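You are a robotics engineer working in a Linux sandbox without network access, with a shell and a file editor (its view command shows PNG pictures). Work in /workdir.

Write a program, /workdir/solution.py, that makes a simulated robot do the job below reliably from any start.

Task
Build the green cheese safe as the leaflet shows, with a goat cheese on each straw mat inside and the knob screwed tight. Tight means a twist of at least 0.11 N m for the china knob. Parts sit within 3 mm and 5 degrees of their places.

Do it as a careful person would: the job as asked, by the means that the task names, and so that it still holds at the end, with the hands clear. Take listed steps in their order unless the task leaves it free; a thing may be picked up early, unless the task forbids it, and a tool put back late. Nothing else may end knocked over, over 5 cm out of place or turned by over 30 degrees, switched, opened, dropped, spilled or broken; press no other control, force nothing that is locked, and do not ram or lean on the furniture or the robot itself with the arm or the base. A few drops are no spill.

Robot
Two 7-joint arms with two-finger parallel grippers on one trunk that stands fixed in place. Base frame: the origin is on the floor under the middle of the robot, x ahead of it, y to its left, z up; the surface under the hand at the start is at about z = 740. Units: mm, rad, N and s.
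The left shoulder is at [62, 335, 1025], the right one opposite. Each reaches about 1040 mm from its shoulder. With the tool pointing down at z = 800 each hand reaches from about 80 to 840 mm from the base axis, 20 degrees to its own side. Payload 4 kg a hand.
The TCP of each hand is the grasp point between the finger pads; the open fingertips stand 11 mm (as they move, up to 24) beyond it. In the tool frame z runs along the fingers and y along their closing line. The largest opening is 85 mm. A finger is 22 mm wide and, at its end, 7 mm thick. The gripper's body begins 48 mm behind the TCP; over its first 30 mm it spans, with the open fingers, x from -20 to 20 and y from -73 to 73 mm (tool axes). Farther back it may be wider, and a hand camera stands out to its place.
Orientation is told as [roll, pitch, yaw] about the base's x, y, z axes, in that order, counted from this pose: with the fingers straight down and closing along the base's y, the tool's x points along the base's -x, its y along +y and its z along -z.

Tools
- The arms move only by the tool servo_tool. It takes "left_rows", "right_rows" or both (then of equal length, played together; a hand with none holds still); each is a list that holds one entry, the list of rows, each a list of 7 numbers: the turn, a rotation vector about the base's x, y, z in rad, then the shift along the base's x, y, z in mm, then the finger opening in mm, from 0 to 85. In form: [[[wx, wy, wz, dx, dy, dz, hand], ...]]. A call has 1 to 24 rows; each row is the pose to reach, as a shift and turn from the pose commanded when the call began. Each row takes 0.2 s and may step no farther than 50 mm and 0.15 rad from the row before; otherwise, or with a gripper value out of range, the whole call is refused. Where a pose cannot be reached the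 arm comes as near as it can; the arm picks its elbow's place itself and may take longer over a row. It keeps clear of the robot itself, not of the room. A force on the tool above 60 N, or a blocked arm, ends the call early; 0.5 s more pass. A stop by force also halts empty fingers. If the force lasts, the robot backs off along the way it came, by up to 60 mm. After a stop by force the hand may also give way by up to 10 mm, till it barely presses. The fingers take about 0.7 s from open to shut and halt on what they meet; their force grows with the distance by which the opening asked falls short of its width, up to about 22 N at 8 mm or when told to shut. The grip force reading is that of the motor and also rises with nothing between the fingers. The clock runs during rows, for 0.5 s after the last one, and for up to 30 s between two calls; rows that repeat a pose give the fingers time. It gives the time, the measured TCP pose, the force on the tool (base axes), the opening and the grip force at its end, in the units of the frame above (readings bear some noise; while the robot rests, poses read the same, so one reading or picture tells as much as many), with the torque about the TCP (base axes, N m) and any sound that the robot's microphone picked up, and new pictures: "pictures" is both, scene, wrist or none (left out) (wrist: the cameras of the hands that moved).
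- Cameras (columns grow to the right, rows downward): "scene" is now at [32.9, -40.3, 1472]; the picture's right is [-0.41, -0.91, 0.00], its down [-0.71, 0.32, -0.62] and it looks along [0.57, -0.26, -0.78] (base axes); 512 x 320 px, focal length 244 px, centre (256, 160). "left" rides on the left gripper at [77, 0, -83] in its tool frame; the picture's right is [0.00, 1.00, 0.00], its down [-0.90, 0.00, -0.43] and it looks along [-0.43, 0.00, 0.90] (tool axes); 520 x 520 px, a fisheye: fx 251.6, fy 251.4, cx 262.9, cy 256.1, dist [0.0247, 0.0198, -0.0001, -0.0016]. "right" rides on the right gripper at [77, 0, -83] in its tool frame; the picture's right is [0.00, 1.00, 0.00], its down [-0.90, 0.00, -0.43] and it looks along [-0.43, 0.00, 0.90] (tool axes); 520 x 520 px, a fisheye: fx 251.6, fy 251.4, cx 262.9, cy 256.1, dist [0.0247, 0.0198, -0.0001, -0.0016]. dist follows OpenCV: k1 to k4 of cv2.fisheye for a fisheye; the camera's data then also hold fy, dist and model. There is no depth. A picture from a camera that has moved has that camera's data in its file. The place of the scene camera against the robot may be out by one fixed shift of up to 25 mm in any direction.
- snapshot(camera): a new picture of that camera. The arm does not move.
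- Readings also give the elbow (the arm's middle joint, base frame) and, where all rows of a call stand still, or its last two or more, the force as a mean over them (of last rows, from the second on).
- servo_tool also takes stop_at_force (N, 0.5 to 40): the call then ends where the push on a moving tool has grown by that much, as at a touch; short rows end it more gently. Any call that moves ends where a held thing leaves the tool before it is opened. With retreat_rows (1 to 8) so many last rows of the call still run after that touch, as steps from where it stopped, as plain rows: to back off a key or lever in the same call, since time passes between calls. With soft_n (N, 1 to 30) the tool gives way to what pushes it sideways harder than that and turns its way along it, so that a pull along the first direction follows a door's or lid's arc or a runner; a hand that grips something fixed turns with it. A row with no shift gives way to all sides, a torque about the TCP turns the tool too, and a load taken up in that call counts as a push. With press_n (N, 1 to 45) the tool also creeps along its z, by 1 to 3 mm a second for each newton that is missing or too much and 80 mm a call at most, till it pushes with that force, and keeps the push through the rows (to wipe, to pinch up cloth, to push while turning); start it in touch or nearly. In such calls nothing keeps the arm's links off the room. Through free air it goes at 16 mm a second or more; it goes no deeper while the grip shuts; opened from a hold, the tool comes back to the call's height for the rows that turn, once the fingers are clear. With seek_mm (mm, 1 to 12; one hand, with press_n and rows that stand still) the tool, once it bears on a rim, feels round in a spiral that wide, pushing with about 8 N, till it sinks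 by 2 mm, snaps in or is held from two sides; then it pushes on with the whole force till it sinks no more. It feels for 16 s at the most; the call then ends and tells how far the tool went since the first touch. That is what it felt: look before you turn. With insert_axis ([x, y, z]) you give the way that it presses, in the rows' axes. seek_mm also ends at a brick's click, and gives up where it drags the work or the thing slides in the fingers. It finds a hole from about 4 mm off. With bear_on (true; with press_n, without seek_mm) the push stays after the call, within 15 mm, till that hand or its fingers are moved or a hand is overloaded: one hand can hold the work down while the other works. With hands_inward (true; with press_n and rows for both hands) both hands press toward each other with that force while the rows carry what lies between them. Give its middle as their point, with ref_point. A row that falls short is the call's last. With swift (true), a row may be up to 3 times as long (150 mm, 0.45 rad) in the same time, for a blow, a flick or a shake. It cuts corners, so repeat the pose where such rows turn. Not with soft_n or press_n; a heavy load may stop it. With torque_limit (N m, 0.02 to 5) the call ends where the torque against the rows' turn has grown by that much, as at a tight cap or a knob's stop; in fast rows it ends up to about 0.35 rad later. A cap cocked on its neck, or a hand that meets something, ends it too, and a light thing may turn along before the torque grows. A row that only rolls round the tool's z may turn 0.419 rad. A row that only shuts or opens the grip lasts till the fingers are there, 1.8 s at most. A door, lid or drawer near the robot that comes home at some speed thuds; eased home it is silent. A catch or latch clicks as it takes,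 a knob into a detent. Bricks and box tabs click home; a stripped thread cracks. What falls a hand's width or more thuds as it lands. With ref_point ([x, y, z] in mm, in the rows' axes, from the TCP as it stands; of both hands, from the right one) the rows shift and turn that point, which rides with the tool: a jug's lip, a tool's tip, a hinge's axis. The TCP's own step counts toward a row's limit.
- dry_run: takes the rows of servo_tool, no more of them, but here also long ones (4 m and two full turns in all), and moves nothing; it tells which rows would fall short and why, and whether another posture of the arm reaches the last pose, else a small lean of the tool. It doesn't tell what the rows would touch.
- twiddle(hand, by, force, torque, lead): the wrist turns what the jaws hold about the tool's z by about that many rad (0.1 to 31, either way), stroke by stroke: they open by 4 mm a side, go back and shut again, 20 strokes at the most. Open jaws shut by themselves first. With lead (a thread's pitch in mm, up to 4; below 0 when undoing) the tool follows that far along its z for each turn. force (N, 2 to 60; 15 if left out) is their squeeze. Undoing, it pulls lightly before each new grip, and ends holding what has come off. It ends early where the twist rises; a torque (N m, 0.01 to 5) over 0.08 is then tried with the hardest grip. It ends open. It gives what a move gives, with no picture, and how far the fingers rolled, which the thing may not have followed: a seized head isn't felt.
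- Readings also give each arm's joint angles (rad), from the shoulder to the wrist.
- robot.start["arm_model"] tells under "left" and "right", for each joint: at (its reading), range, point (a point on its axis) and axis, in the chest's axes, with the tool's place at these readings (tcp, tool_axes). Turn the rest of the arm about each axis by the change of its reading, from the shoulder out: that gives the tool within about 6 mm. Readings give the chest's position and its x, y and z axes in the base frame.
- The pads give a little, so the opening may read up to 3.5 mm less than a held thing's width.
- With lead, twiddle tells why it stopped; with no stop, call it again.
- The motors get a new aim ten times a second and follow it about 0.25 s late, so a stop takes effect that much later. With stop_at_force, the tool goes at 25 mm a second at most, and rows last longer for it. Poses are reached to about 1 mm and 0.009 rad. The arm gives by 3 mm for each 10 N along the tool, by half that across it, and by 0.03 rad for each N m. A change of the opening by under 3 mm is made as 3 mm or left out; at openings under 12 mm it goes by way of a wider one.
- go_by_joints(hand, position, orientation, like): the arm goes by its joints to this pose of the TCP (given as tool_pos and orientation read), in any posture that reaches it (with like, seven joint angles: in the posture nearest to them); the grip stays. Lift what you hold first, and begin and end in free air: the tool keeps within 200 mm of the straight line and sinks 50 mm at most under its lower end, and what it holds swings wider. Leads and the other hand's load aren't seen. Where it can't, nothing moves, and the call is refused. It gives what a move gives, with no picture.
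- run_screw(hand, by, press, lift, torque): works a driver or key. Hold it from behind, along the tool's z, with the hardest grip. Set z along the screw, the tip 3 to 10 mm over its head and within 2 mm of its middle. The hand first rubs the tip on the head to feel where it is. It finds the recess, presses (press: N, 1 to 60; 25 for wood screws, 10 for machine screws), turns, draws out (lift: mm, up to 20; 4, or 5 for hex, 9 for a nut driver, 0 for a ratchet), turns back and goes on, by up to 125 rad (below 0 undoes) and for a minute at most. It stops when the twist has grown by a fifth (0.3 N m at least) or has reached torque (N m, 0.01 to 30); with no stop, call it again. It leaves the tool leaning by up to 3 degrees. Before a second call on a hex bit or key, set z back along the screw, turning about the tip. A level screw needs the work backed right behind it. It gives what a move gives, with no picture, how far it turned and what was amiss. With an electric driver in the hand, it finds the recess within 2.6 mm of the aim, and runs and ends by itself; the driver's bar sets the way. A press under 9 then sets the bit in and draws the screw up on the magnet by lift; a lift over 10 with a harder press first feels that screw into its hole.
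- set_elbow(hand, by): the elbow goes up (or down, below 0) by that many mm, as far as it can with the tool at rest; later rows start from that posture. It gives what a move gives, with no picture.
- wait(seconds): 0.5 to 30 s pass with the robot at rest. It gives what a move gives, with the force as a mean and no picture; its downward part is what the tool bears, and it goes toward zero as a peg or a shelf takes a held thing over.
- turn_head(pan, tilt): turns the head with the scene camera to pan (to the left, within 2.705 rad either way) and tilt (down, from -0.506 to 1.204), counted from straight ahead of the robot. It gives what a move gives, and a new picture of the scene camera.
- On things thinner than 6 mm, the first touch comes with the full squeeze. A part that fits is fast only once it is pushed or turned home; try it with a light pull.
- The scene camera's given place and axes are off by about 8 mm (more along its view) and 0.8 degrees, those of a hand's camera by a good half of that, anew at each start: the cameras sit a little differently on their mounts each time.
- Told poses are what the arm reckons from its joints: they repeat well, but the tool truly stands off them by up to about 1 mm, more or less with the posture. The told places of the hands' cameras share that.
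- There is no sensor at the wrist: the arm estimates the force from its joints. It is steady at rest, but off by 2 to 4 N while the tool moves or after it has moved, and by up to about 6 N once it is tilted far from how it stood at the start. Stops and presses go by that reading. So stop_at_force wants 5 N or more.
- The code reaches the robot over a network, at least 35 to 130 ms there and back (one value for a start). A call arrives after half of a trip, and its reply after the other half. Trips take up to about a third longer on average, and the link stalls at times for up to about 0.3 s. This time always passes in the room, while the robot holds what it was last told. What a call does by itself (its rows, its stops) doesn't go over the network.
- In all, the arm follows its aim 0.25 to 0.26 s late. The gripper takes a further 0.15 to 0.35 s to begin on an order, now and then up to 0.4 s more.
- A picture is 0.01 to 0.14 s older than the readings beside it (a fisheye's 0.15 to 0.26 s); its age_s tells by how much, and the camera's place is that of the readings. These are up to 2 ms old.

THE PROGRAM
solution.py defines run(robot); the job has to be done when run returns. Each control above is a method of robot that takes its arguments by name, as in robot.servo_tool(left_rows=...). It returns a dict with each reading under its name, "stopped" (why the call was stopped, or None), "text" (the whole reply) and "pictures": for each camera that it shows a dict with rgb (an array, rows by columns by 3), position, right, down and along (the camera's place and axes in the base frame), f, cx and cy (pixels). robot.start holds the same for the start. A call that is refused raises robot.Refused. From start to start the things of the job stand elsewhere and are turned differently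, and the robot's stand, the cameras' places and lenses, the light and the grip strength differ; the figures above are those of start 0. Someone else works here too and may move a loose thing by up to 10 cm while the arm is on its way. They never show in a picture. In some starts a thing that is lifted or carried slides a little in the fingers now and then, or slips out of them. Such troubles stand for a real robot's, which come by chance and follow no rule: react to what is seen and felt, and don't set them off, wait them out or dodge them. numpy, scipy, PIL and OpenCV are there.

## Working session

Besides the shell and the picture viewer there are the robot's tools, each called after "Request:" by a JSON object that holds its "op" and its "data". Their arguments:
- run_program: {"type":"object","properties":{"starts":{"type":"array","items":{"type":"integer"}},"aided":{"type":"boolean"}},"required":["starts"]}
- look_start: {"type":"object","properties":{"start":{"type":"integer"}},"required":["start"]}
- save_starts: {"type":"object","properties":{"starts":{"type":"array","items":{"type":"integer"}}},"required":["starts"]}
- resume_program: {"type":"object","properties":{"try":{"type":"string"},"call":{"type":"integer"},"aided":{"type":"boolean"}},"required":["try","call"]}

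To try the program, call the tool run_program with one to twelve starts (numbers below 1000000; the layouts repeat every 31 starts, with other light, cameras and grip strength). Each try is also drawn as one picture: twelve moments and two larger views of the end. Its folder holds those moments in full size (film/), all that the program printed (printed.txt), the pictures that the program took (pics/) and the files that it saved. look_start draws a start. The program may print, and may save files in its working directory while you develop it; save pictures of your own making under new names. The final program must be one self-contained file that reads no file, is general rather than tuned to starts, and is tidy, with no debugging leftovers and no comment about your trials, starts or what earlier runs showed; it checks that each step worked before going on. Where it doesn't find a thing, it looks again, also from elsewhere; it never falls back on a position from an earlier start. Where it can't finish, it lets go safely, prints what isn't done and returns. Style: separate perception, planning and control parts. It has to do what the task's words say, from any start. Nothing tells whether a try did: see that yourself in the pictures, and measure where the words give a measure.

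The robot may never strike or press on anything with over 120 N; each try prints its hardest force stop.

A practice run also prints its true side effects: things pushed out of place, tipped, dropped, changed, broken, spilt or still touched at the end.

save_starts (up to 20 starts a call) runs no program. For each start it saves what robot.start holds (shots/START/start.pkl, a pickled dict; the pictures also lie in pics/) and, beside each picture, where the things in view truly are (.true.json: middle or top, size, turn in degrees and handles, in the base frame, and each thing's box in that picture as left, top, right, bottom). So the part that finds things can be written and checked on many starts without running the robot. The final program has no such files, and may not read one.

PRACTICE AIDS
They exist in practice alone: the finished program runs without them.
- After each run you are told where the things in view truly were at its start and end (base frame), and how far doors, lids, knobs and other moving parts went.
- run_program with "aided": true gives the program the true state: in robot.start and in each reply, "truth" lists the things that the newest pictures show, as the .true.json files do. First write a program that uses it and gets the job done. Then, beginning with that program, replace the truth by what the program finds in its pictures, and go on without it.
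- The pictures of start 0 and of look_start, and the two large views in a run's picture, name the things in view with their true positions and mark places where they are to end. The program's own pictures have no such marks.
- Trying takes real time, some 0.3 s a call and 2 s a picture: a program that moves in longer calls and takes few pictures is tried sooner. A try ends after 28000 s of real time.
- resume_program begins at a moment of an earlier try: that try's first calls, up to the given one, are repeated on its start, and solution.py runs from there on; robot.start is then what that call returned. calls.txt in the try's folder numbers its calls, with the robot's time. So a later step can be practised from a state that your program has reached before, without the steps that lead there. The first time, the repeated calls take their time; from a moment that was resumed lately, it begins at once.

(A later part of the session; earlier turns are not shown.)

View /workdir/v/a.png

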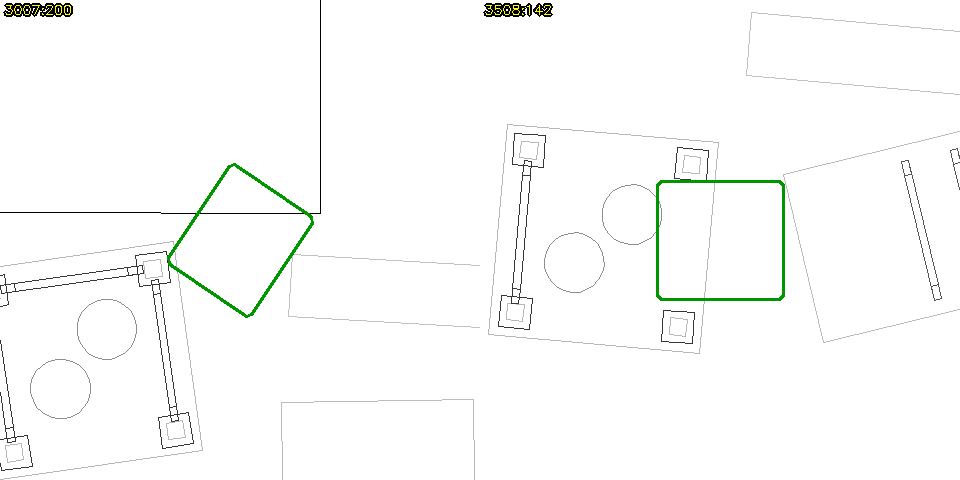

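```bash
cd /workdir; wc -l src/*.py; ls runs | tail -5; cat src/a_head.py src/b_kit.py
```

```text
   124 src/a_head.py
   202 src/b_kit.py
   293 src/c_view.py
    98 src/c_wide.py
   394 src/d_find.py
   277 src/e_plan.py
   195 src/e_rescue.py
   535 src/f_ctrl.py
   147 src/g_job.py
  2265 total
029_start3808
029_start3909
030_start113
030_start140
030_start158
"""Builds the cheese safe: cheeses on the mats, posts, panels, roof, knob screwed tight.

Parts of this file: geometry, the kit, perception, planning, control, the job.
Units are mm, rad and N; poses are 4x4 matrices in the robot's base frame.
"""
import functools
import itertools
from collections import namedtuple

import cv2
import numpy as np
from scipy.spatial import ConvexHull
from scipy.spatial.transform import Rotation, Slerp


# =====================================================================================
# Geometry
# =====================================================================================

UP = np.array([0.0, 0.0, 1.0])
QUARTER = np.pi / 2
TOOL_DOWN = np.diag([-1.0, 1.0, -1.0])


def frame(place=(0, 0, 0), turn=None):
    pose = np.eye(4)
    pose[:3, 3] = place
    if turn is not None:
        pose[:3, :3] = turn
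    return pose


def spin(vector):
    return Rotation.from_rotvec(np.asarray(vector, float)).as_matrix()


def flat(x, y, z=0.0, yaw=0.0):
    """A level pose."""
    return frame((x, y, z), spin(yaw * UP))


def turned(yaw):
    return flat(0, 0, 0, yaw)


def twist(six):
    """The pose given by a shift and a rotation vector."""
    return frame(six[:3], spin(six[3:]))


def inverse(pose):
    return frame(-pose[:3, :3].T @ pose[:3, 3], pose[:3, :3].T)


def carry(pose, points):
    return np.asarray(points, float) @ pose[:3, :3].T + pose[:3, 3]


def shifted(pose, by):
    return frame(pose[:3, 3] + by, pose[:3, :3])


def raised(pose, by):
    return shifted(pose, by * UP)


def levelled(pose, z):
    return flat(*pose[:2, 3], z, yaw_of(pose))


def tool_pose(x, y, z, yaw=0.0, lean=0.0):
    """A tool that points down, but for a lean about the fingers' closing line."""
    return frame((x, y, z), spin(yaw * UP) @ spin((0, -lean, 0)) @ TOOL_DOWN)


def wrap(angle, period=2 * np.pi):
    return (angle + period / 2) % period - period / 2


def yaw_of(pose):
    return float(np.arctan2(pose[1, 0], pose[0, 0]))


def heading_of(tool):
    """The yaw of a tool, whichever way it leans."""
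    return float(np.arctan2(-tool[1, 0] - tool[0, 1], tool[1, 1] - tool[0, 0]))


def tilt_of(pose):
    return float(np.arccos(np.clip(pose[2, 2], -1, 1)))


def turn_between(start, end):
    return Rotation.from_matrix(end[:3, :3] @ start[:3, :3].T).as_rotvec()


def distance(one, other):
    """The distance of two poses as seen from above."""
    return float(np.linalg.norm(one[:2, 3] - other[:2, 3]))


def unit(vectors):
    return vectors / (np.linalg.norm(vectors, axis=-1, keepdims=True) + 1e-12)


def degrees(start, end, step):
    return np.radians(np.arange(start, end, step))


def slab(*levels):
    """Corners of stacked rectangles, each given as (height, half length, half width)."""
    return np.array([(i * a, j * b, z) for z, a, b in levels for i in (-1, 1) for j in (-1, 1)], float)


def ring(radius, z, sides=24):
    angles = np.arange(sides) * 2 * np.pi / sides
    return np.column_stack([radius * np.cos(angles), radius * np.sin(angles), np.full(sides, float(z))])


def lathe(*levels):
    """Corners of a round body, given as (height, radius) pairs."""
    return np.vstack([ring(radius, z) for z, radius in levels])


# =====================================================================================
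# The kit: sizes and outlines of its parts
# =====================================================================================

TABLE = 740.0
FLOOR_HEIGHT = 28.0
PLATE_HALF = 88.0
POST_OFFSET = 68.0
POST_BODY = 100.0
TENON = 14.0
PANEL_HEIGHT = 99.0
HOLDER_HEIGHT, RACK_HEIGHT, RACK_SEAT = 20.0, 24.0, 5.0
ROOF_PLATE, BOSS_TOP, STUD_TOP = 12.0, 45.0, 57.0
CORNERS = [(i * POST_OFFSET, j * POST_OFFSET) for i, j in ((-1, -1), (1, -1), (1, 1), (-1, 1))]

# How lightness, green against red, and blue against green rise on leaving a part's outline.
GREEN = (0.0, -1.0, 0.0)
WOOD = (0.0, 0.0, 1.0)
WHITE = (0.0, -0.3, -1.0)
PALE = (-0.4, -1.0, 0.0)
DARK = (0.5, 0.0, 0.0)
UNSEEN = (0.0, 0.0, 0.0)

# An edge is cut into runs: middle, half span, the two faces' normals, outward side, cue, sharpness.
MIDDLE, SPAN, FACE_A, FACE_B, OUTWARD, CUE = (slice(k, k + 3) for k in range(0, 18, 3))
SHARP = 18
RUN_LENGTH = 7.0


def edge_runs(start, end, face_a, face_b, outward, cue, sharp):
    count = max(1, int(round(np.linalg.norm(end - start) / RUN_LENGTH)))
    step = (end - start) / count
    return [np.r_[start + step * (k + 0.5), step * 0.35, face_a, face_b, outward, cue, sharp] for k in range(count)]


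class Shape:
    """Convex solids, and the edges by which they and their markings show in a picture."""

    def __init__(self, runs=(), solids=()):
        self.runs = np.array(runs, float).reshape(-1, SHARP + 1)
        self.solids = list(solids)

    @classmethod
    def solid(cls, corners, cue, creases=False):
        hull = ConvexHull(corners)
        planes, runs = hull.equations, []
        for one, others in enumerate(hull.neighbors):
            for other in others:
                a, b = planes[one, :3], planes[other, :3]
                if other > one and a @ b < 0.9999 and any(cue):
                    ends = hull.points[np.intersect1d(hull.simplices[one], hull.simplices[other])]
                    runs += edge_runs(*ends, a, b, unit(a + b), cue, creases and a @ b < 0.8)
        return cls(runs, [(np.unique(planes.round(5) + 0.0, axis=0), hull.points[hull.vertices])])

    @classmethod
    def marking(cls, outline, cue):
        """A level figure whose corners run anticlockwise."""
        runs = []
        for start, end in zip(outline, np.roll(outline, -1, axis=0)):
            runs += edge_runs(start, end, UP, -UP, unit(np.cross(end - start, UP)), cue, False)
        return cls(runs)

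    def __add__(self, other):
        return Shape(np.vstack([self.runs, other.runs]), self.solids + other.solids)

    @property
    def corners(self):
        return np.vstack([corners for _, corners in self.solids])

    @property
    def middle(self):
        return (self.corners.min(axis=0) + self.corners.max(axis=0)) / 2

    def at(self, pose):
        turn, runs = pose[:3, :3], self.runs.copy()
        runs[:, MIDDLE] = carry(pose, runs[:, MIDDLE])
        for part in (SPAN, FACE_A, FACE_B, OUTWARD):
            runs[:, part] = runs[:, part] @ turn.T
        return Shape(runs, [(planes @ inverse(pose), carry(pose, corners)) for planes, corners in self.solids])

    def uncued(self):
        """The same shape, to be known by any contrast along its edges."""
        runs = self.runs.copy()
        runs[:, CUE] = 0
        return Shape(runs, self.solids)

    def unseen(self):
        """The same bodies as a mere hindrance to the view."""
        return Shape((), self.solids)


def hole(x, y, z, half_x, half_y):
    return Shape.marking(slab((z, half_x, half_y))[[0, 2, 3, 1]] + (x, y, 0), DARK)


def join(shapes):
    return sum(shapes, Shape())


def window_frame(outer, half, low, high, depth):
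    """A flat solid in the x-z plane with an oblong window through it."""
    rim, runs, bars = np.array([(-half, 0, low), (half, 0, low), (half, 0, high), (-half, 0, high)]), [], []
    for start, end in zip(rim, np.roll(rim, -1, axis=0)):
        inward, faces = np.cross(unit(end - start), (0, 1, 0)), np.array([(0, -1, 0), (0, 1, 0)])
        for face in faces:
            runs += edge_runs(start + depth * face, end + depth * face, face, inward, unit(face + inward), GREEN, True)
        beyond = outer[(outer - start) @ inward < 0]
        bars += Shape.solid(np.vstack([beyond, start + depth * faces, end + depth * faces]), UNSEEN).solids
    return Shape(np.vstack([Shape.solid(outer, GREEN, True).runs, runs]), bars)


def plate(height, half_hole):
    return (Shape.solid(slab((0, PLATE_HALF, PLATE_HALF), (height, PLATE_HALF, PLATE_HALF)), GREEN, True)
            + join(hole(x, y, height, half_hole, half_hole) for x, y in CORNERS))


# Each thing has its origin in the middle of the face on which it rests. A post's is in its lower
# shoulder, and its grooves face +x and +y. The leaflet's is in its front foot, and it leans toward +x.
FLOOR = plate(FLOOR_HEIGHT, 7.3)
CHEESE = Shape.solid(lathe((0, 20.5), (5, 25), (27, 25), (32, 20.5)), WHITE)
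POST = (Shape.solid(slab((0, 13, 13), (POST_BODY, 13, 13)), WOOD, True)
        + Shape.solid(slab((POST_BODY, 7, 7), (POST_BODY + 10, 7, 7), (POST_BODY + TENON, 5, 5)), WOOD)
        + Shape.solid(slab((-TENON, 5, 5), (0, 7, 7)), UNSEEN))
PANEL = window_frame(slab((0, 56, 1.7), (4, 59.5, 3), (95, 59.5, 3), (PANEL_HEIGHT, 56, 1.7)), 47.5, 12, 87, 3)
ROOF = (plate(ROOF_PLATE, 8.0) + Shape.solid(slab((ROOF_PLATE, 54, 54), (29, 20, 20)), UNSEEN)
        + Shape.solid(lathe((29, 17), (BOSS_TOP, 17)), WOOD)
        + Shape.solid(lathe((BOSS_TOP, 3), (STUD_TOP, 3)), UNSEEN))
KNOB = (Shape.solid(lathe((15, 15), (18, 16.5), (28, 16.5), (34, 11.3)), WHITE)
        + Shape.solid(lathe((0, 11.5), (15, 11.5)), UNSEEN))
LEAFLET = Shape.solid(slab((0, 96, 210), (265, 2, 210)) + (96, 0, 0), WHITE)

POST_SLOTS = [flat(0, y, HOLDER_HEIGHT) for y in (-87, -29, 29, 87)]
PANEL_SLOTS = [flat(0, y, RACK_SEAT) for y in (-63, -21, 21, 63)]
HOLDER = (Shape.solid(slab((0, 26, 108), (HOLDER_HEIGHT, 26, 108)), PALE, True)
          + join(hole(0, slot[1, 3], HOLDER_HEIGHT, 8, 8) for slot in POST_SLOTS))
RACK = (Shape.solid(slab((0, 72, 80), (RACK_HEIGHT, 72, 80)), PALE, True)
        + join(hole(0, slot[1, 3], RACK_HEIGHT, 60.5, 3.5) for slot in PANEL_SLOTS))

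SHAPES = {"roof": ROOF, "floor": FLOOR, "rack": RACK, "holder": HOLDER, "leaflet": LEAFLET,
          "cheese": CHEESE, "knob": KNOB, "post": POST, "panel": PANEL}
ROUND = ("cheese", "knob")
REVERSIBLE = ("cheese", "post", "panel")


def likenesses(name):
    """The changes of a part's frame by which it may stand either way up."""
    over = frame(2 * SHAPES[name].middle * UP, spin((np.pi, 0, 0)))
    return [np.eye(4), over] if name in REVERSIBLE else [np.eye(4)]


# The parts' places on the floor, and the knob's on the roof.
MAT_PLACES = [flat(22 * side, 22 * side, FLOOR_HEIGHT) for side in (-1, 1)]
POST_PLACES = [turned(k * QUARTER) @ flat(-POST_OFFSET, -POST_OFFSET, FLOOR_HEIGHT) for k in range(4)]
PANEL_PLACES = [turned(k * QUARTER) @ flat(0, -POST_OFFSET, FLOOR_HEIGHT) for k in range(4)]
ROOF_PLACE = flat(0, 0, FLOOR_HEIGHT + POST_BODY)
KNOB_PLACE = flat(0, 0, BOSS_TOP)


def skin(corners, spacing):
    """Points all over a convex solid."""
    hull = ConvexHull(corners)
    points = [hull.points[hull.vertices]]
    for triangle in hull.points[hull.simplices]:
        count = int(np.linalg.norm(triangle - np.roll(triangle, 1, axis=0), axis=1).max() / spacing) + 1
        shares = [(i, j, count - i - j) for i in range(count + 1) for j in range(count + 1 - i)]
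        points.append(shares @ triangle / count)
    points = np.vstack(points)
    _, firsts = np.unique(np.round(points / spacing), axis=0, return_index=True)
    return points[np.union1d(firsts, np.arange(len(hull.vertices)))]


@functools.lru_cache(None)
def part_skin(name, spacing=7):
    solids = [PANEL.corners] if name == "panel" else [corners for _, corners in SHAPES[name].solids]
    return np.vstack([skin(corners, spacing) for corners in solids])


class Relief:
    """The heights of bodies on the table, as a map."""
    CORNER, CELL, SIZE = np.array([200.0, -800.0]), 2.0, (450, 800)

    def __init__(self, shape):
        heights = np.full(self.SIZE, TABLE, np.float32)
        for planes, corners in shape.solids:
            (x0, y0), (x1, y1) = self.cells(corners.min(axis=0)), self.cells(corners.max(axis=0)) + 1
            places = np.moveaxis(np.mgrid[x0:x1, y0:y1], 0, -1) * self.CELL + self.CORNER
            upward = np.where(np.abs(planes[:, 2]) < 1e-6, 1e-6, planes[:, 2])
            levels = -(places @ planes[:, :2].T + planes[:, 3]) / upward
            top, bottom = levels[..., upward > 0].min(axis=-1), levels[..., upward < 0].max(axis=-1)
            heights[x0:x1, y0:y1] = np.maximum(heights[x0:x1, y0:y1], np.where(top >= bottom, top, TABLE))
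        self.maps = {0: heights}

    def cells(self, points):
        return np.clip(np.round((points[..., :2] - self.CORNER) / self.CELL).astype(int), 0, np.array(self.SIZE) - 1)

    def depth(self, points, margin):
        """How far a set of points would have to rise to be over all bodies, grown sideways by the margin."""
        if margin not in self.maps:
            disc = cv2.getStructuringElement(cv2.MORPH_ELLIPSE, (2 * int(abs(margin) / self.CELL) + 1,) * 2)
            self.maps[margin] = (cv2.dilate if margin > 0 else cv2.erode)(self.maps[0], disc)
        cells = self.cells(points)
        return np.max(self.maps[margin][cells[..., 0], cells[..., 1]] - points[..., 2], axis=-1)
```

```bash
cd /workdir; cat src/f_ctrl.py | head -420
```

```text
# =====================================================================================
# Control
# =====================================================================================

WIDE_OPEN = 85.0
CALL_ROWS = 22
EMPTY_STEP, LOADED_STEP, SLOW_STEP, CREEP_STEP = 45.0, 28.0, 5.0, 1.2
USUAL_JOINTS = [-0.5, 0.44, -0.74, 1.54, 0.3, 1.28, 2.71]


class Hitch(Exception):
    """A step did not go as planned; it may be tried again after a new look."""


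class Hand(Body):
    """A gripper with its camera. `aim` is the opening last asked of it, `thing` what it holds,
    `watched` the site on which its camera is trained."""

    def __init__(self, name, side):
        super().__init__(name)
        self.arm, self.mount = Arm(side), np.zeros(6)
        self.aim, self.thing, self.watched = WIDE_OPEN, None, None
        self.opening = self.squeeze = self.joints = None

    def read(self, reply):
        turn = Rotation.from_euler("xyz", reply[f"{self.name}_orientation"]).as_matrix()
        self.place = frame(reply[f"{self.name}_tool_pos"], turn @ TOOL_DOWN)
        self.opening, self.squeeze = reply[f"{self.name}_gripper_width"], reply[f"{self.name}_finger_force"]
        self.joints = reply[f"{self.name}_joint angles"]

    @property
    def wound(self):
        """Whether the arm's shoulder or wrist stands the other way round, so that it may run into a joint's end."""
        swing, lift, roll, *_, wrist = self.joints
        return lift < 0 or wrist + self.arm.heading(self.pose)[1] < 0 or max(abs(swing), abs(roll)) > 2.7

    def station(self, x, y, z, yaw=0.0, lean=0.0):
        """A pose given for the left hand, mirrored for the right one."""
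        return tool_pose(x, self.arm.side * y, z, self.arm.side * yaw, lean)

    def rows(self, poses):
        rows, last = [], np.zeros(3)
        for pose in poses:
            turn = turn_between(self.pose, pose)
            if turn @ last < -1:
                turn *= 1 - 2 * np.pi / np.linalg.norm(turn)
            rows.append([*map(float, turn), *map(float, pose[:3, 3] - self.pose[:3, 3]), float(self.aim)])
            last = turn
        return [rows]


class Rig:
    """The robot's two hands, moved by poses."""

    def __init__(self, robot):
        self.robot, self.hands = robot, [Hand("left", 1), Hand("right", -1)]
        self.take(robot.start)

    def take(self, reply):
        self.reply = reply
        for hand in self.hands:
            hand.read(reply)
        return reply

    def view(self, hand):
        """What the hand's camera showed at the end of the last call."""
        blocks = [carry(each.pose, block) for each in self.hands for block in gripper_blocks(each.opening)]
        return View(self.reply["pictures"][hand.name], blocks, hand.mount)

    def look(self, hands):
        self.follow({hand: [] for hand in hands}, look=True)
        return [self.view(hand) for hand in hands]

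    def can_follow(self, hand, legs):
        poses = [pose for leg in legs for pose in paced(leg, 200, 0.9)][:24]
        try:
            reply = self.robot.dry_run(**{f"{hand.name}_rows": hand.rows(poses)})
        except self.robot.Refused as refusal:
            note("dry refused", refusal)  #DEV
            return True
        note("dry", hand.name, len(poses), reply["text"][:300] if reply.get(f"{hand.name} hand would fall short") else "ok")  #DEV
        return not reply.get(f"{hand.name} hand would fall short")

    def play(self, paths, look=False, roughly=False, **options):
        """Runs each hand through its poses, or roughly so; tells whether they got to the end unstopped."""
        count = max(map(len, paths.values())) + 2 * look
        paths = {hand: path + (path[-1:] or [hand.pose]) * (count - len(path)) for hand, path in paths.items()}
        for first in range(0, count, CALL_ROWS):
            rows = {f"{hand.name}_rows": hand.rows(path[first:first + CALL_ROWS]) for hand, path in paths.items()}
            pictures = {"pictures": "wrist"} if look and first + CALL_ROWS >= count else {}
            reply = self.take(self.robot.servo_tool(**rows, **pictures, **options))
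            self.notice_loss()
            if "out of reach" in reply["text"] and not roughly:
                note("short", reply["text"][-400:])  #DEV
                raise Hitch("a pose was out of reach")
            if reply["stopped"]:
                note("stopped", reply["stopped"][:75])  #DEV
                return False
        return True

    def notice_loss(self):
        """Opens a hand from which the part is gone, lest it catch hold of something else."""
        for hand in self.hands:
            thing = hand.thing
            if thing and ("left the tool" in (self.reply["stopped"] or "")
                          or hand.opening < HOLDS[thing.name].width - 4):
                hand.thing = None
                thing.lose()
                self.fingers(hand, HOLDS[thing.name].opening)
                raise Hitch(f"the {thing.name} slipped out of the hand")

    def follow(self, paths, look=False, roughly=False):
        if not self.play(paths, look, roughly):
            raise Hitch(self.reply["stopped"])

    def straight(self, hand, pose, step=LOADED_STEP, look=False):
        self.follow({hand: paced([hand.pose, pose], step)}, look)

    def feel(self, hand, poses, force, step=SLOW_STEP):
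        """Moves slowly through the poses till the hand meets a force; tells whether it went all the way."""
        path = [pose for leg in zip([hand.pose] + poses, poses) for pose in paced(leg, step, 0.03)]
        return self.play({hand: path}, stop_at_force=force)

    def seek(self, hand):
        """Feels round for the hole on whose rim the held part stands."""
        self.play({hand: [hand.pose] * 3}, press_n=11, seek_mm=4, insert_axis=[0, 0, -1])

    def fingers(self, hand, *openings):
        rows = [[0.0] * 6 + [float(opening)] for opening in openings]
        hand.aim = openings[-1]
        self.take(self.robot.servo_tool(**{f"{hand.name}_rows": [rows]}))

    def unwind(self, hand, pose):
        """Takes an arm by its joints into its usual posture at a pose."""
        angles = Rotation.from_matrix(pose[:3, :3] @ TOOL_DOWN).as_euler("xyz")
        self.take(self.robot.go_by_joints(hand=hand.name, position=pose[:3, 3].tolist(),
                                          orientation=angles.tolist(), like=USUAL_JOINTS))
        note("unwound", hand.name, hand.joints, self.reply["stopped"])  #DEV


# Stations (x, y, z, yaw, lean) from which the hands' cameras see the table, and at which an idle hand waits.
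OVERVIEW = [(500, 330, 1010, 0.15, 0), (580, 300, 985, 0.15, 0.3), (540, 125, 990, 0, 0)]
TURNED_VIEWS = [(520, 200, 960, 1.6, 0), (490, 170, 960, 2.9, 0)]
FURTHER_VIEWS = [(600, 440, 985, 0.3, 0.35), (430, 200, 1010, 0, 0), (600, 130, 985, 0, 0.2)]
WAITING = (420, 440, 1040, 0.4, 0)
CHEESE_SQUEEZE = (1.0, 5.5)
SEATED, IN_PLACE, KNOB_ON_STUD = 3.0, 2.2, 10.0
INSERT_LOOKS, FOUND = 12, 0.64
KNOB_TORQUE, KNOB_PITCH = 0.16, 1.0


def in_place(pose, place):
    return distance(pose, place) < IN_PLACE and abs(pose[2, 3] - place[2, 3]) < IN_PLACE


class Worker:
    """The skills: looking, taking, setting in, drawing the floor near, screwing."""

    def __init__(self, robot):
        self.rig, self.room = Rig(robot), Room()
        self.hands = self.rig.hands
        self.planner = Planner(self.room, self.hands, self.can_follow)

    def other(self, hand):
        return self.hands[1 - self.hands.index(hand)]

    def way(self, hand, pose, opening=None):
        legs = self.planner.way(hand, pose, opening or hand.aim)
        if not legs:
            raise Hitch(f"the {hand.name} hand has no free way")
        return legs

    def travel(self, ways, opening=None, look=False, roughly=False):
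        """Takes hands along their ways."""
        paths = {}
        for hand, legs in ways.items():
            paths[hand] = [pose for leg in legs for pose in paced(leg, LOADED_STEP if hand.thing else EMPTY_STEP)]
            hand.aim, hand.watched = opening or hand.aim, None
        self.rig.follow(paths, look, roughly)

    def stand_by(self, hands):
        """Sends hands to where they wait; an empty one is brought into its usual posture there."""
        ways = {hand: self.way(hand, hand.station(*WAITING)) for hand in hands
                if np.linalg.norm((hand.pose - hand.station(*WAITING))[:3, 3]) > 30}
        if ways:
            self.travel(ways, roughly=True)
        for hand in hands:
            if hand.wound and not hand.thing:
                self.rig.unwind(hand, hand.station(*WAITING))

    def limber_up(self):
        """Brings empty hands that are not watching into their usual postures."""
        self.stand_by([hand for hand in self.hands if hand.wound and not hand.thing and hand.watched is None])

    def make_room(self, hand, legs):
        """Sends the other hand aside, unless it is watching and clear of this way."""
        other = self.other(hand)
        if other.watched is None or not all(hand.arm.clear_of(pose, other.pose) for leg in legs for pose in leg):
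            self.stand_by([other])

    def can_follow(self, hand, legs):
        self.make_room(hand, legs)
        return self.rig.can_follow(hand, legs)

    def go(self, hand, pose, opening=None, look=False):
        legs = self.way(hand, pose, opening)
        self.make_room(hand, legs)
        self.travel({hand: legs}, opening, look)

    def watch(self, hand, site):
        """Brings the other hand to where it sees a site from the side."""
        watcher = self.other(hand)
        if watcher.watched is None or distance(watcher.watched, site) > 25:
            for pose in watcher.arm.lookouts(site):
                legs = watcher.arm.clear_of(pose, hand.pose) and self.planner.way(watcher, pose, NEARLY_SHUT)
                if legs and self.rig.can_follow(watcher, legs):
                    self.travel({watcher: legs}, NEARLY_SHUT)
                    watcher.watched = site
                    return
            raise Hitch(f"the {watcher.name} hand finds no place from which to watch")

    def tour(self, stations):
        """The views of the empty hands from these stations."""
        self.stand_by([hand for hand in self.hands if hand.thing or hand.wound])
        hands, views = [hand for hand in self.hands if not hand.thing], []
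        for station in stations:
            ways = {hand: self.way(hand, hand.station(*station), WIDE_OPEN) for hand in hands}
            self.travel(ways, WIDE_OPEN, look=True, roughly=True)
            views += [self.rig.view(hand) for hand in hands]
        return views

    def circle(self, spot):
        """Views from all round a spot on the table, as far as the empty hands reach."""
        target, views = np.r_[spot[:2, 3], TABLE + 20], {}
        for hand in [hand for hand in self.hands if not hand.thing]:
            for sixth in hand.arm.side * np.arange(6) % 6:
                tool = hand.arm.overhead(carry(flat(*target, sixth * np.pi / 3), (140, 0, 290)), target)
                legs = sixth not in views and tool is not None and self.planner.way(hand, tool, WIDE_OPEN)
                if legs and self.can_follow(hand, legs):
                    self.travel({hand: legs}, WIDE_OPEN, look=True)
                    views[sixth] = self.rig.view(hand)
        return list(views.values())

    def hunt(self, thing, overview):
        """Looks closely for a part where it was last seen, then wherever the pictures hint at it."""
        spot, room = thing.last_seen, self.room
        for last in (False, False, True):
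            if spot is None:
                spot = room.hunt(thing, overview, flat(570, 0, TABLE), (130, 260)).pose
            views = self.circle(spot)
            fit = room.hunt(thing, views if len(views) > 3 else views + overview, spot, (50, 110))
            if fit.quality > FOUND and (last or distance(fit.pose, spot) < 150):
                return room.found(thing, fit.pose)
            spot = fit.pose if fit.quality > FOUND else None

    def survey(self, views=None):
        """Finds all things anew, looking from elsewhere too for those that don't show."""
        views, room = views or self.tour(OVERVIEW), self.room
        for thing in room.things:
            if thing.upset and not thing.bearer:
                thing.lose()
        if any(thing.last_seen is None for thing in room.update(views)):
            further = self.tour(FURTHER_VIEWS)
            if room.update(further + views):
                room.update(further + self.tour(OVERVIEW))
        for thing in room.things:
            if thing.name in HOLDS and thing.place is None:
                self.hunt(thing, views)
        note("survey", [thing.name for thing in room.things if not thing.known], self.room)  #DEV

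    def get_ready(self):
        """Measures the cameras' mounts on the roof and the floor, and finds the things."""
        for stations in (OVERVIEW, OVERVIEW[::-1], FURTHER_VIEWS):
            views = self.tour(stations + TURNED_VIEWS)
            plates = self.room.find_plates(views)
            if all([calibrate([view for view in views if view.mount is hand.mount], plates) for hand in self.hands]):
                break
        self.survey(views)

    def look_at(self, thing, view):
        """The thing's pose as the view has it."""
        seen = self.room.sight(thing, view)
        if seen is None:
            raise Hitch(f"the {thing.root.name} is not where it was")
        return seen

    def locate(self, thing, views):
        """Measures where a thing is, in the first of these near views that shows it."""
        for view in views:
            seen = self.look_at(thing.bearer or thing, view)
            if not thing.bearer or self.room.settle(thing, view, seen):
                note("located", thing)  #DEV
                return
        bearer = thing.bearer
        thing.lose()
        raise Hitch(f"the {thing.name} does not show on the {bearer.name}")

    def approach(self, hand, thing, grip):
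        """Brings the open hand over a thing and looks at it."""
        hold = HOLDS[thing.name]
        tool = thing.pose @ grip
        self.go(hand, raised(tool, hold.rise), hold.opening + 10 * thing.may_lean, look=True)
        self.planner.failed.append(tool)
        self.locate(thing, [self.rig.view(hand)])
        self.planner.failed.pop()

    def reach_round(self, hand, thing, start, tool):
        """Feels the open fingers from the start to their place at a thing."""
        if not self.rig.feel(hand, [start, tool], 10):
            self.give_up(hand, start, tool, f"the fingers met something on their way to the {thing.name}")

    def give_up(self, hand, start, tool, why):
        self.planner.failed.append(tool)
        self.rig.straight(hand, start, 10)
        raise Hitch(why)

    def shut(self, hand, thing):
        if thing.name == "cheese":
            self.pinch(hand, HOLDS["cheese"].width)
        else:
            self.rig.fingers(hand, 0)
        note("gripped", hand.opening, hand.squeeze)  #DEV

    def grasp(self, hand, thing, grip):
        hold = HOLDS[thing.name]
        self.approach(hand, thing, grip)
        tool = thing.pose @ grip
        self.reach_round(hand, thing, raised(tool, hold.rise), tool)
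        self.shut(hand, thing)
        if abs(hand.opening - hold.width) > 3:
            self.rig.fingers(hand, hold.opening)
            self.give_up(hand, raised(tool, hold.rise), tool, f"the fingers did not shut on the {thing.name}")

    def pinch(self, hand, width):
        """Shuts by small steps on something soft, just so far that it is held and not dented."""
        aim = width - 1.1
        for _ in range(5):
            self.rig.fingers(hand, aim + 6.4, aim + 3.2, aim, aim, aim, aim)
            note("pinch", aim, hand.opening, hand.squeeze, self.rig.reply["stopped"])  #DEV
            if not self.rig.reply["stopped"]:
                if CHEESE_SQUEEZE[0] <= hand.squeeze <= CHEESE_SQUEEZE[1]:
                    return
                aim += 0.5 if hand.squeeze > CHEESE_SQUEEZE[1] else -0.5
            self.rig.fingers(hand, width + 10)

    def take(self, hand, thing, grip):
        self.grasp(hand, thing, grip)
        hand.thing, thing.built, thing.seats = thing, False, [(thing.bearer, thing.place)]
        thing.put(thing.pose, hand)
        self.rig.straight(hand, raised(hand.pose, 22), 7)

    def pick_up(self, thing, rescue):
        """Takes a fallen part, which is then bound for the rescue's place."""
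        hand, clasp, hold = rescue.hand, rescue.clasp, HOLDS[thing.name]
        tool = rescue.pose @ clasp.tool
        start = backed(tool, RUN_UP)
        self.go(hand, start, clasp.opening)
        self.reach_round(hand, thing, start, tool)
        self.shut(hand, thing)
        if hand.opening > hold.width - 3:
            self.rig.feel(hand, [raised(tool, clasp.lift)], 20)
        note("picked", hand.opening, hand.squeeze, hand.pose[:3, 3] - tool[:3, 3])  #DEV
        if abs(hand.opening - hold.width) > 3:
            self.rig.feel(hand, [tool], 6)
            self.rig.fingers(hand, clasp.opening)
            self.give_up(hand, backed(hand.pose, RUN_UP), tool, f"the fingers got no hold on the {thing.name}")
        hand.thing, thing.bearer, thing.place = thing, hand, inverse(clasp.grip)
        thing.seats = [(rescue.bearer, rescue.place)]

    def bring(self, hand, bearer, place, look=False):
        """Carries the held part to over a place on the bearer, or on the table."""
        thing = hand.thing
        thing.seats = thing.seats[:1] + [(bearer, place)]
        over = raised(bearer.pose @ place if bearer else place, HOLDS[thing.name].hover)
        self.go(hand, over @ inverse(thing.place), look=look)

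    def lay(self, hand, bearer, place):
        """Sets the held part down on the bearer, or on the table, by the hand's own view, and lets it go."""
        thing, hover, tool = hand.thing, HOLDS[hand.thing.name].hover, None
        self.bring(hand, bearer, place, look=bool(bearer))
        for _ in range(4):
            goal = self.look_at(bearer, self.rig.view(hand)) @ place if bearer else place
            last, tool = tool, (levelled(goal, goal[2, 3]) if bearer else goal) @ inverse(thing.place)
            if last is not None and distance(last, tool) < 2.5:
                return self.let_go(hand, bearer, place)
            lifted = [] if last is None else [raised(hand.pose, hover)]
            self.rig.feel(hand, lifted + [raised(tool, hover), raised(tool, 0.5 + thing.upset)], 7)
            if bearer:
                self.rig.look([hand])
        raise Hitch(f"the {bearer.name} does not stay in its place")

    def sight_held(self, hand, base, doubt):
        """Measures the held part against its base with both hands' cameras; tells what does not show."""
        for _ in range(2):
            missed = self.room.sight_held(hand.thing, base, self.rig.look([hand, self.other(hand)]), doubt)
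            if not missed:
                break
        return missed

    def insert(self, hand, bearer, place):
        """Lowers the held part into its place, looking between the stages; begins anew where it catches."""
        thing, hold, rig = hand.thing, HOLDS[hand.thing.name], self.rig
        hold = hold._replace(mouth=RACK_HEIGHT - RACK_SEAT) if bearer is self.room.rack else hold
        self.bring(hand, bearer, place)
        self.watch(hand, levelled(bearer.pose @ place, TABLE) if bearer is thing.stand else bearer.root.pose)
        before, catches = np.inf, 0
        for look in range(INSERT_LOOKS):
            missed = self.sight_held(hand, bearer.root, 2 if thing.upset and not look else 1)
            goal = bearer.pose @ place
            tool, height = goal @ inverse(thing.place), thing.pose[2, 3] - goal[2, 3]
            if missed and height > hold.mouth - 2:
                raise Hitch(f"the {missed.name} does not show where it should")
            misfit = distance(goal, thing.pose) + 50 * np.linalg.norm(turn_between(goal, thing.pose))
            note("insert", thing.name, (inverse(goal) @ thing.pose)[:3, 3], turn_between(goal, thing.pose), rig.reply[hand.name + "_contact_force"])  #DEV
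            if height < (KNOB_ON_STUD if thing is self.room.knob else SEATED) and distance(goal, thing.pose) < 3:
                return
            if height > hold.mouth + 3 and misfit > 5:
                rig.straight(hand, raised(tool, max(height, hold.mouth + 10)), SLOW_STEP)
            elif height > hold.mouth + 3:
                entered = (rig.feel(hand, [raised(tool, height), raised(tool, hold.mouth + 4)], 9)
```

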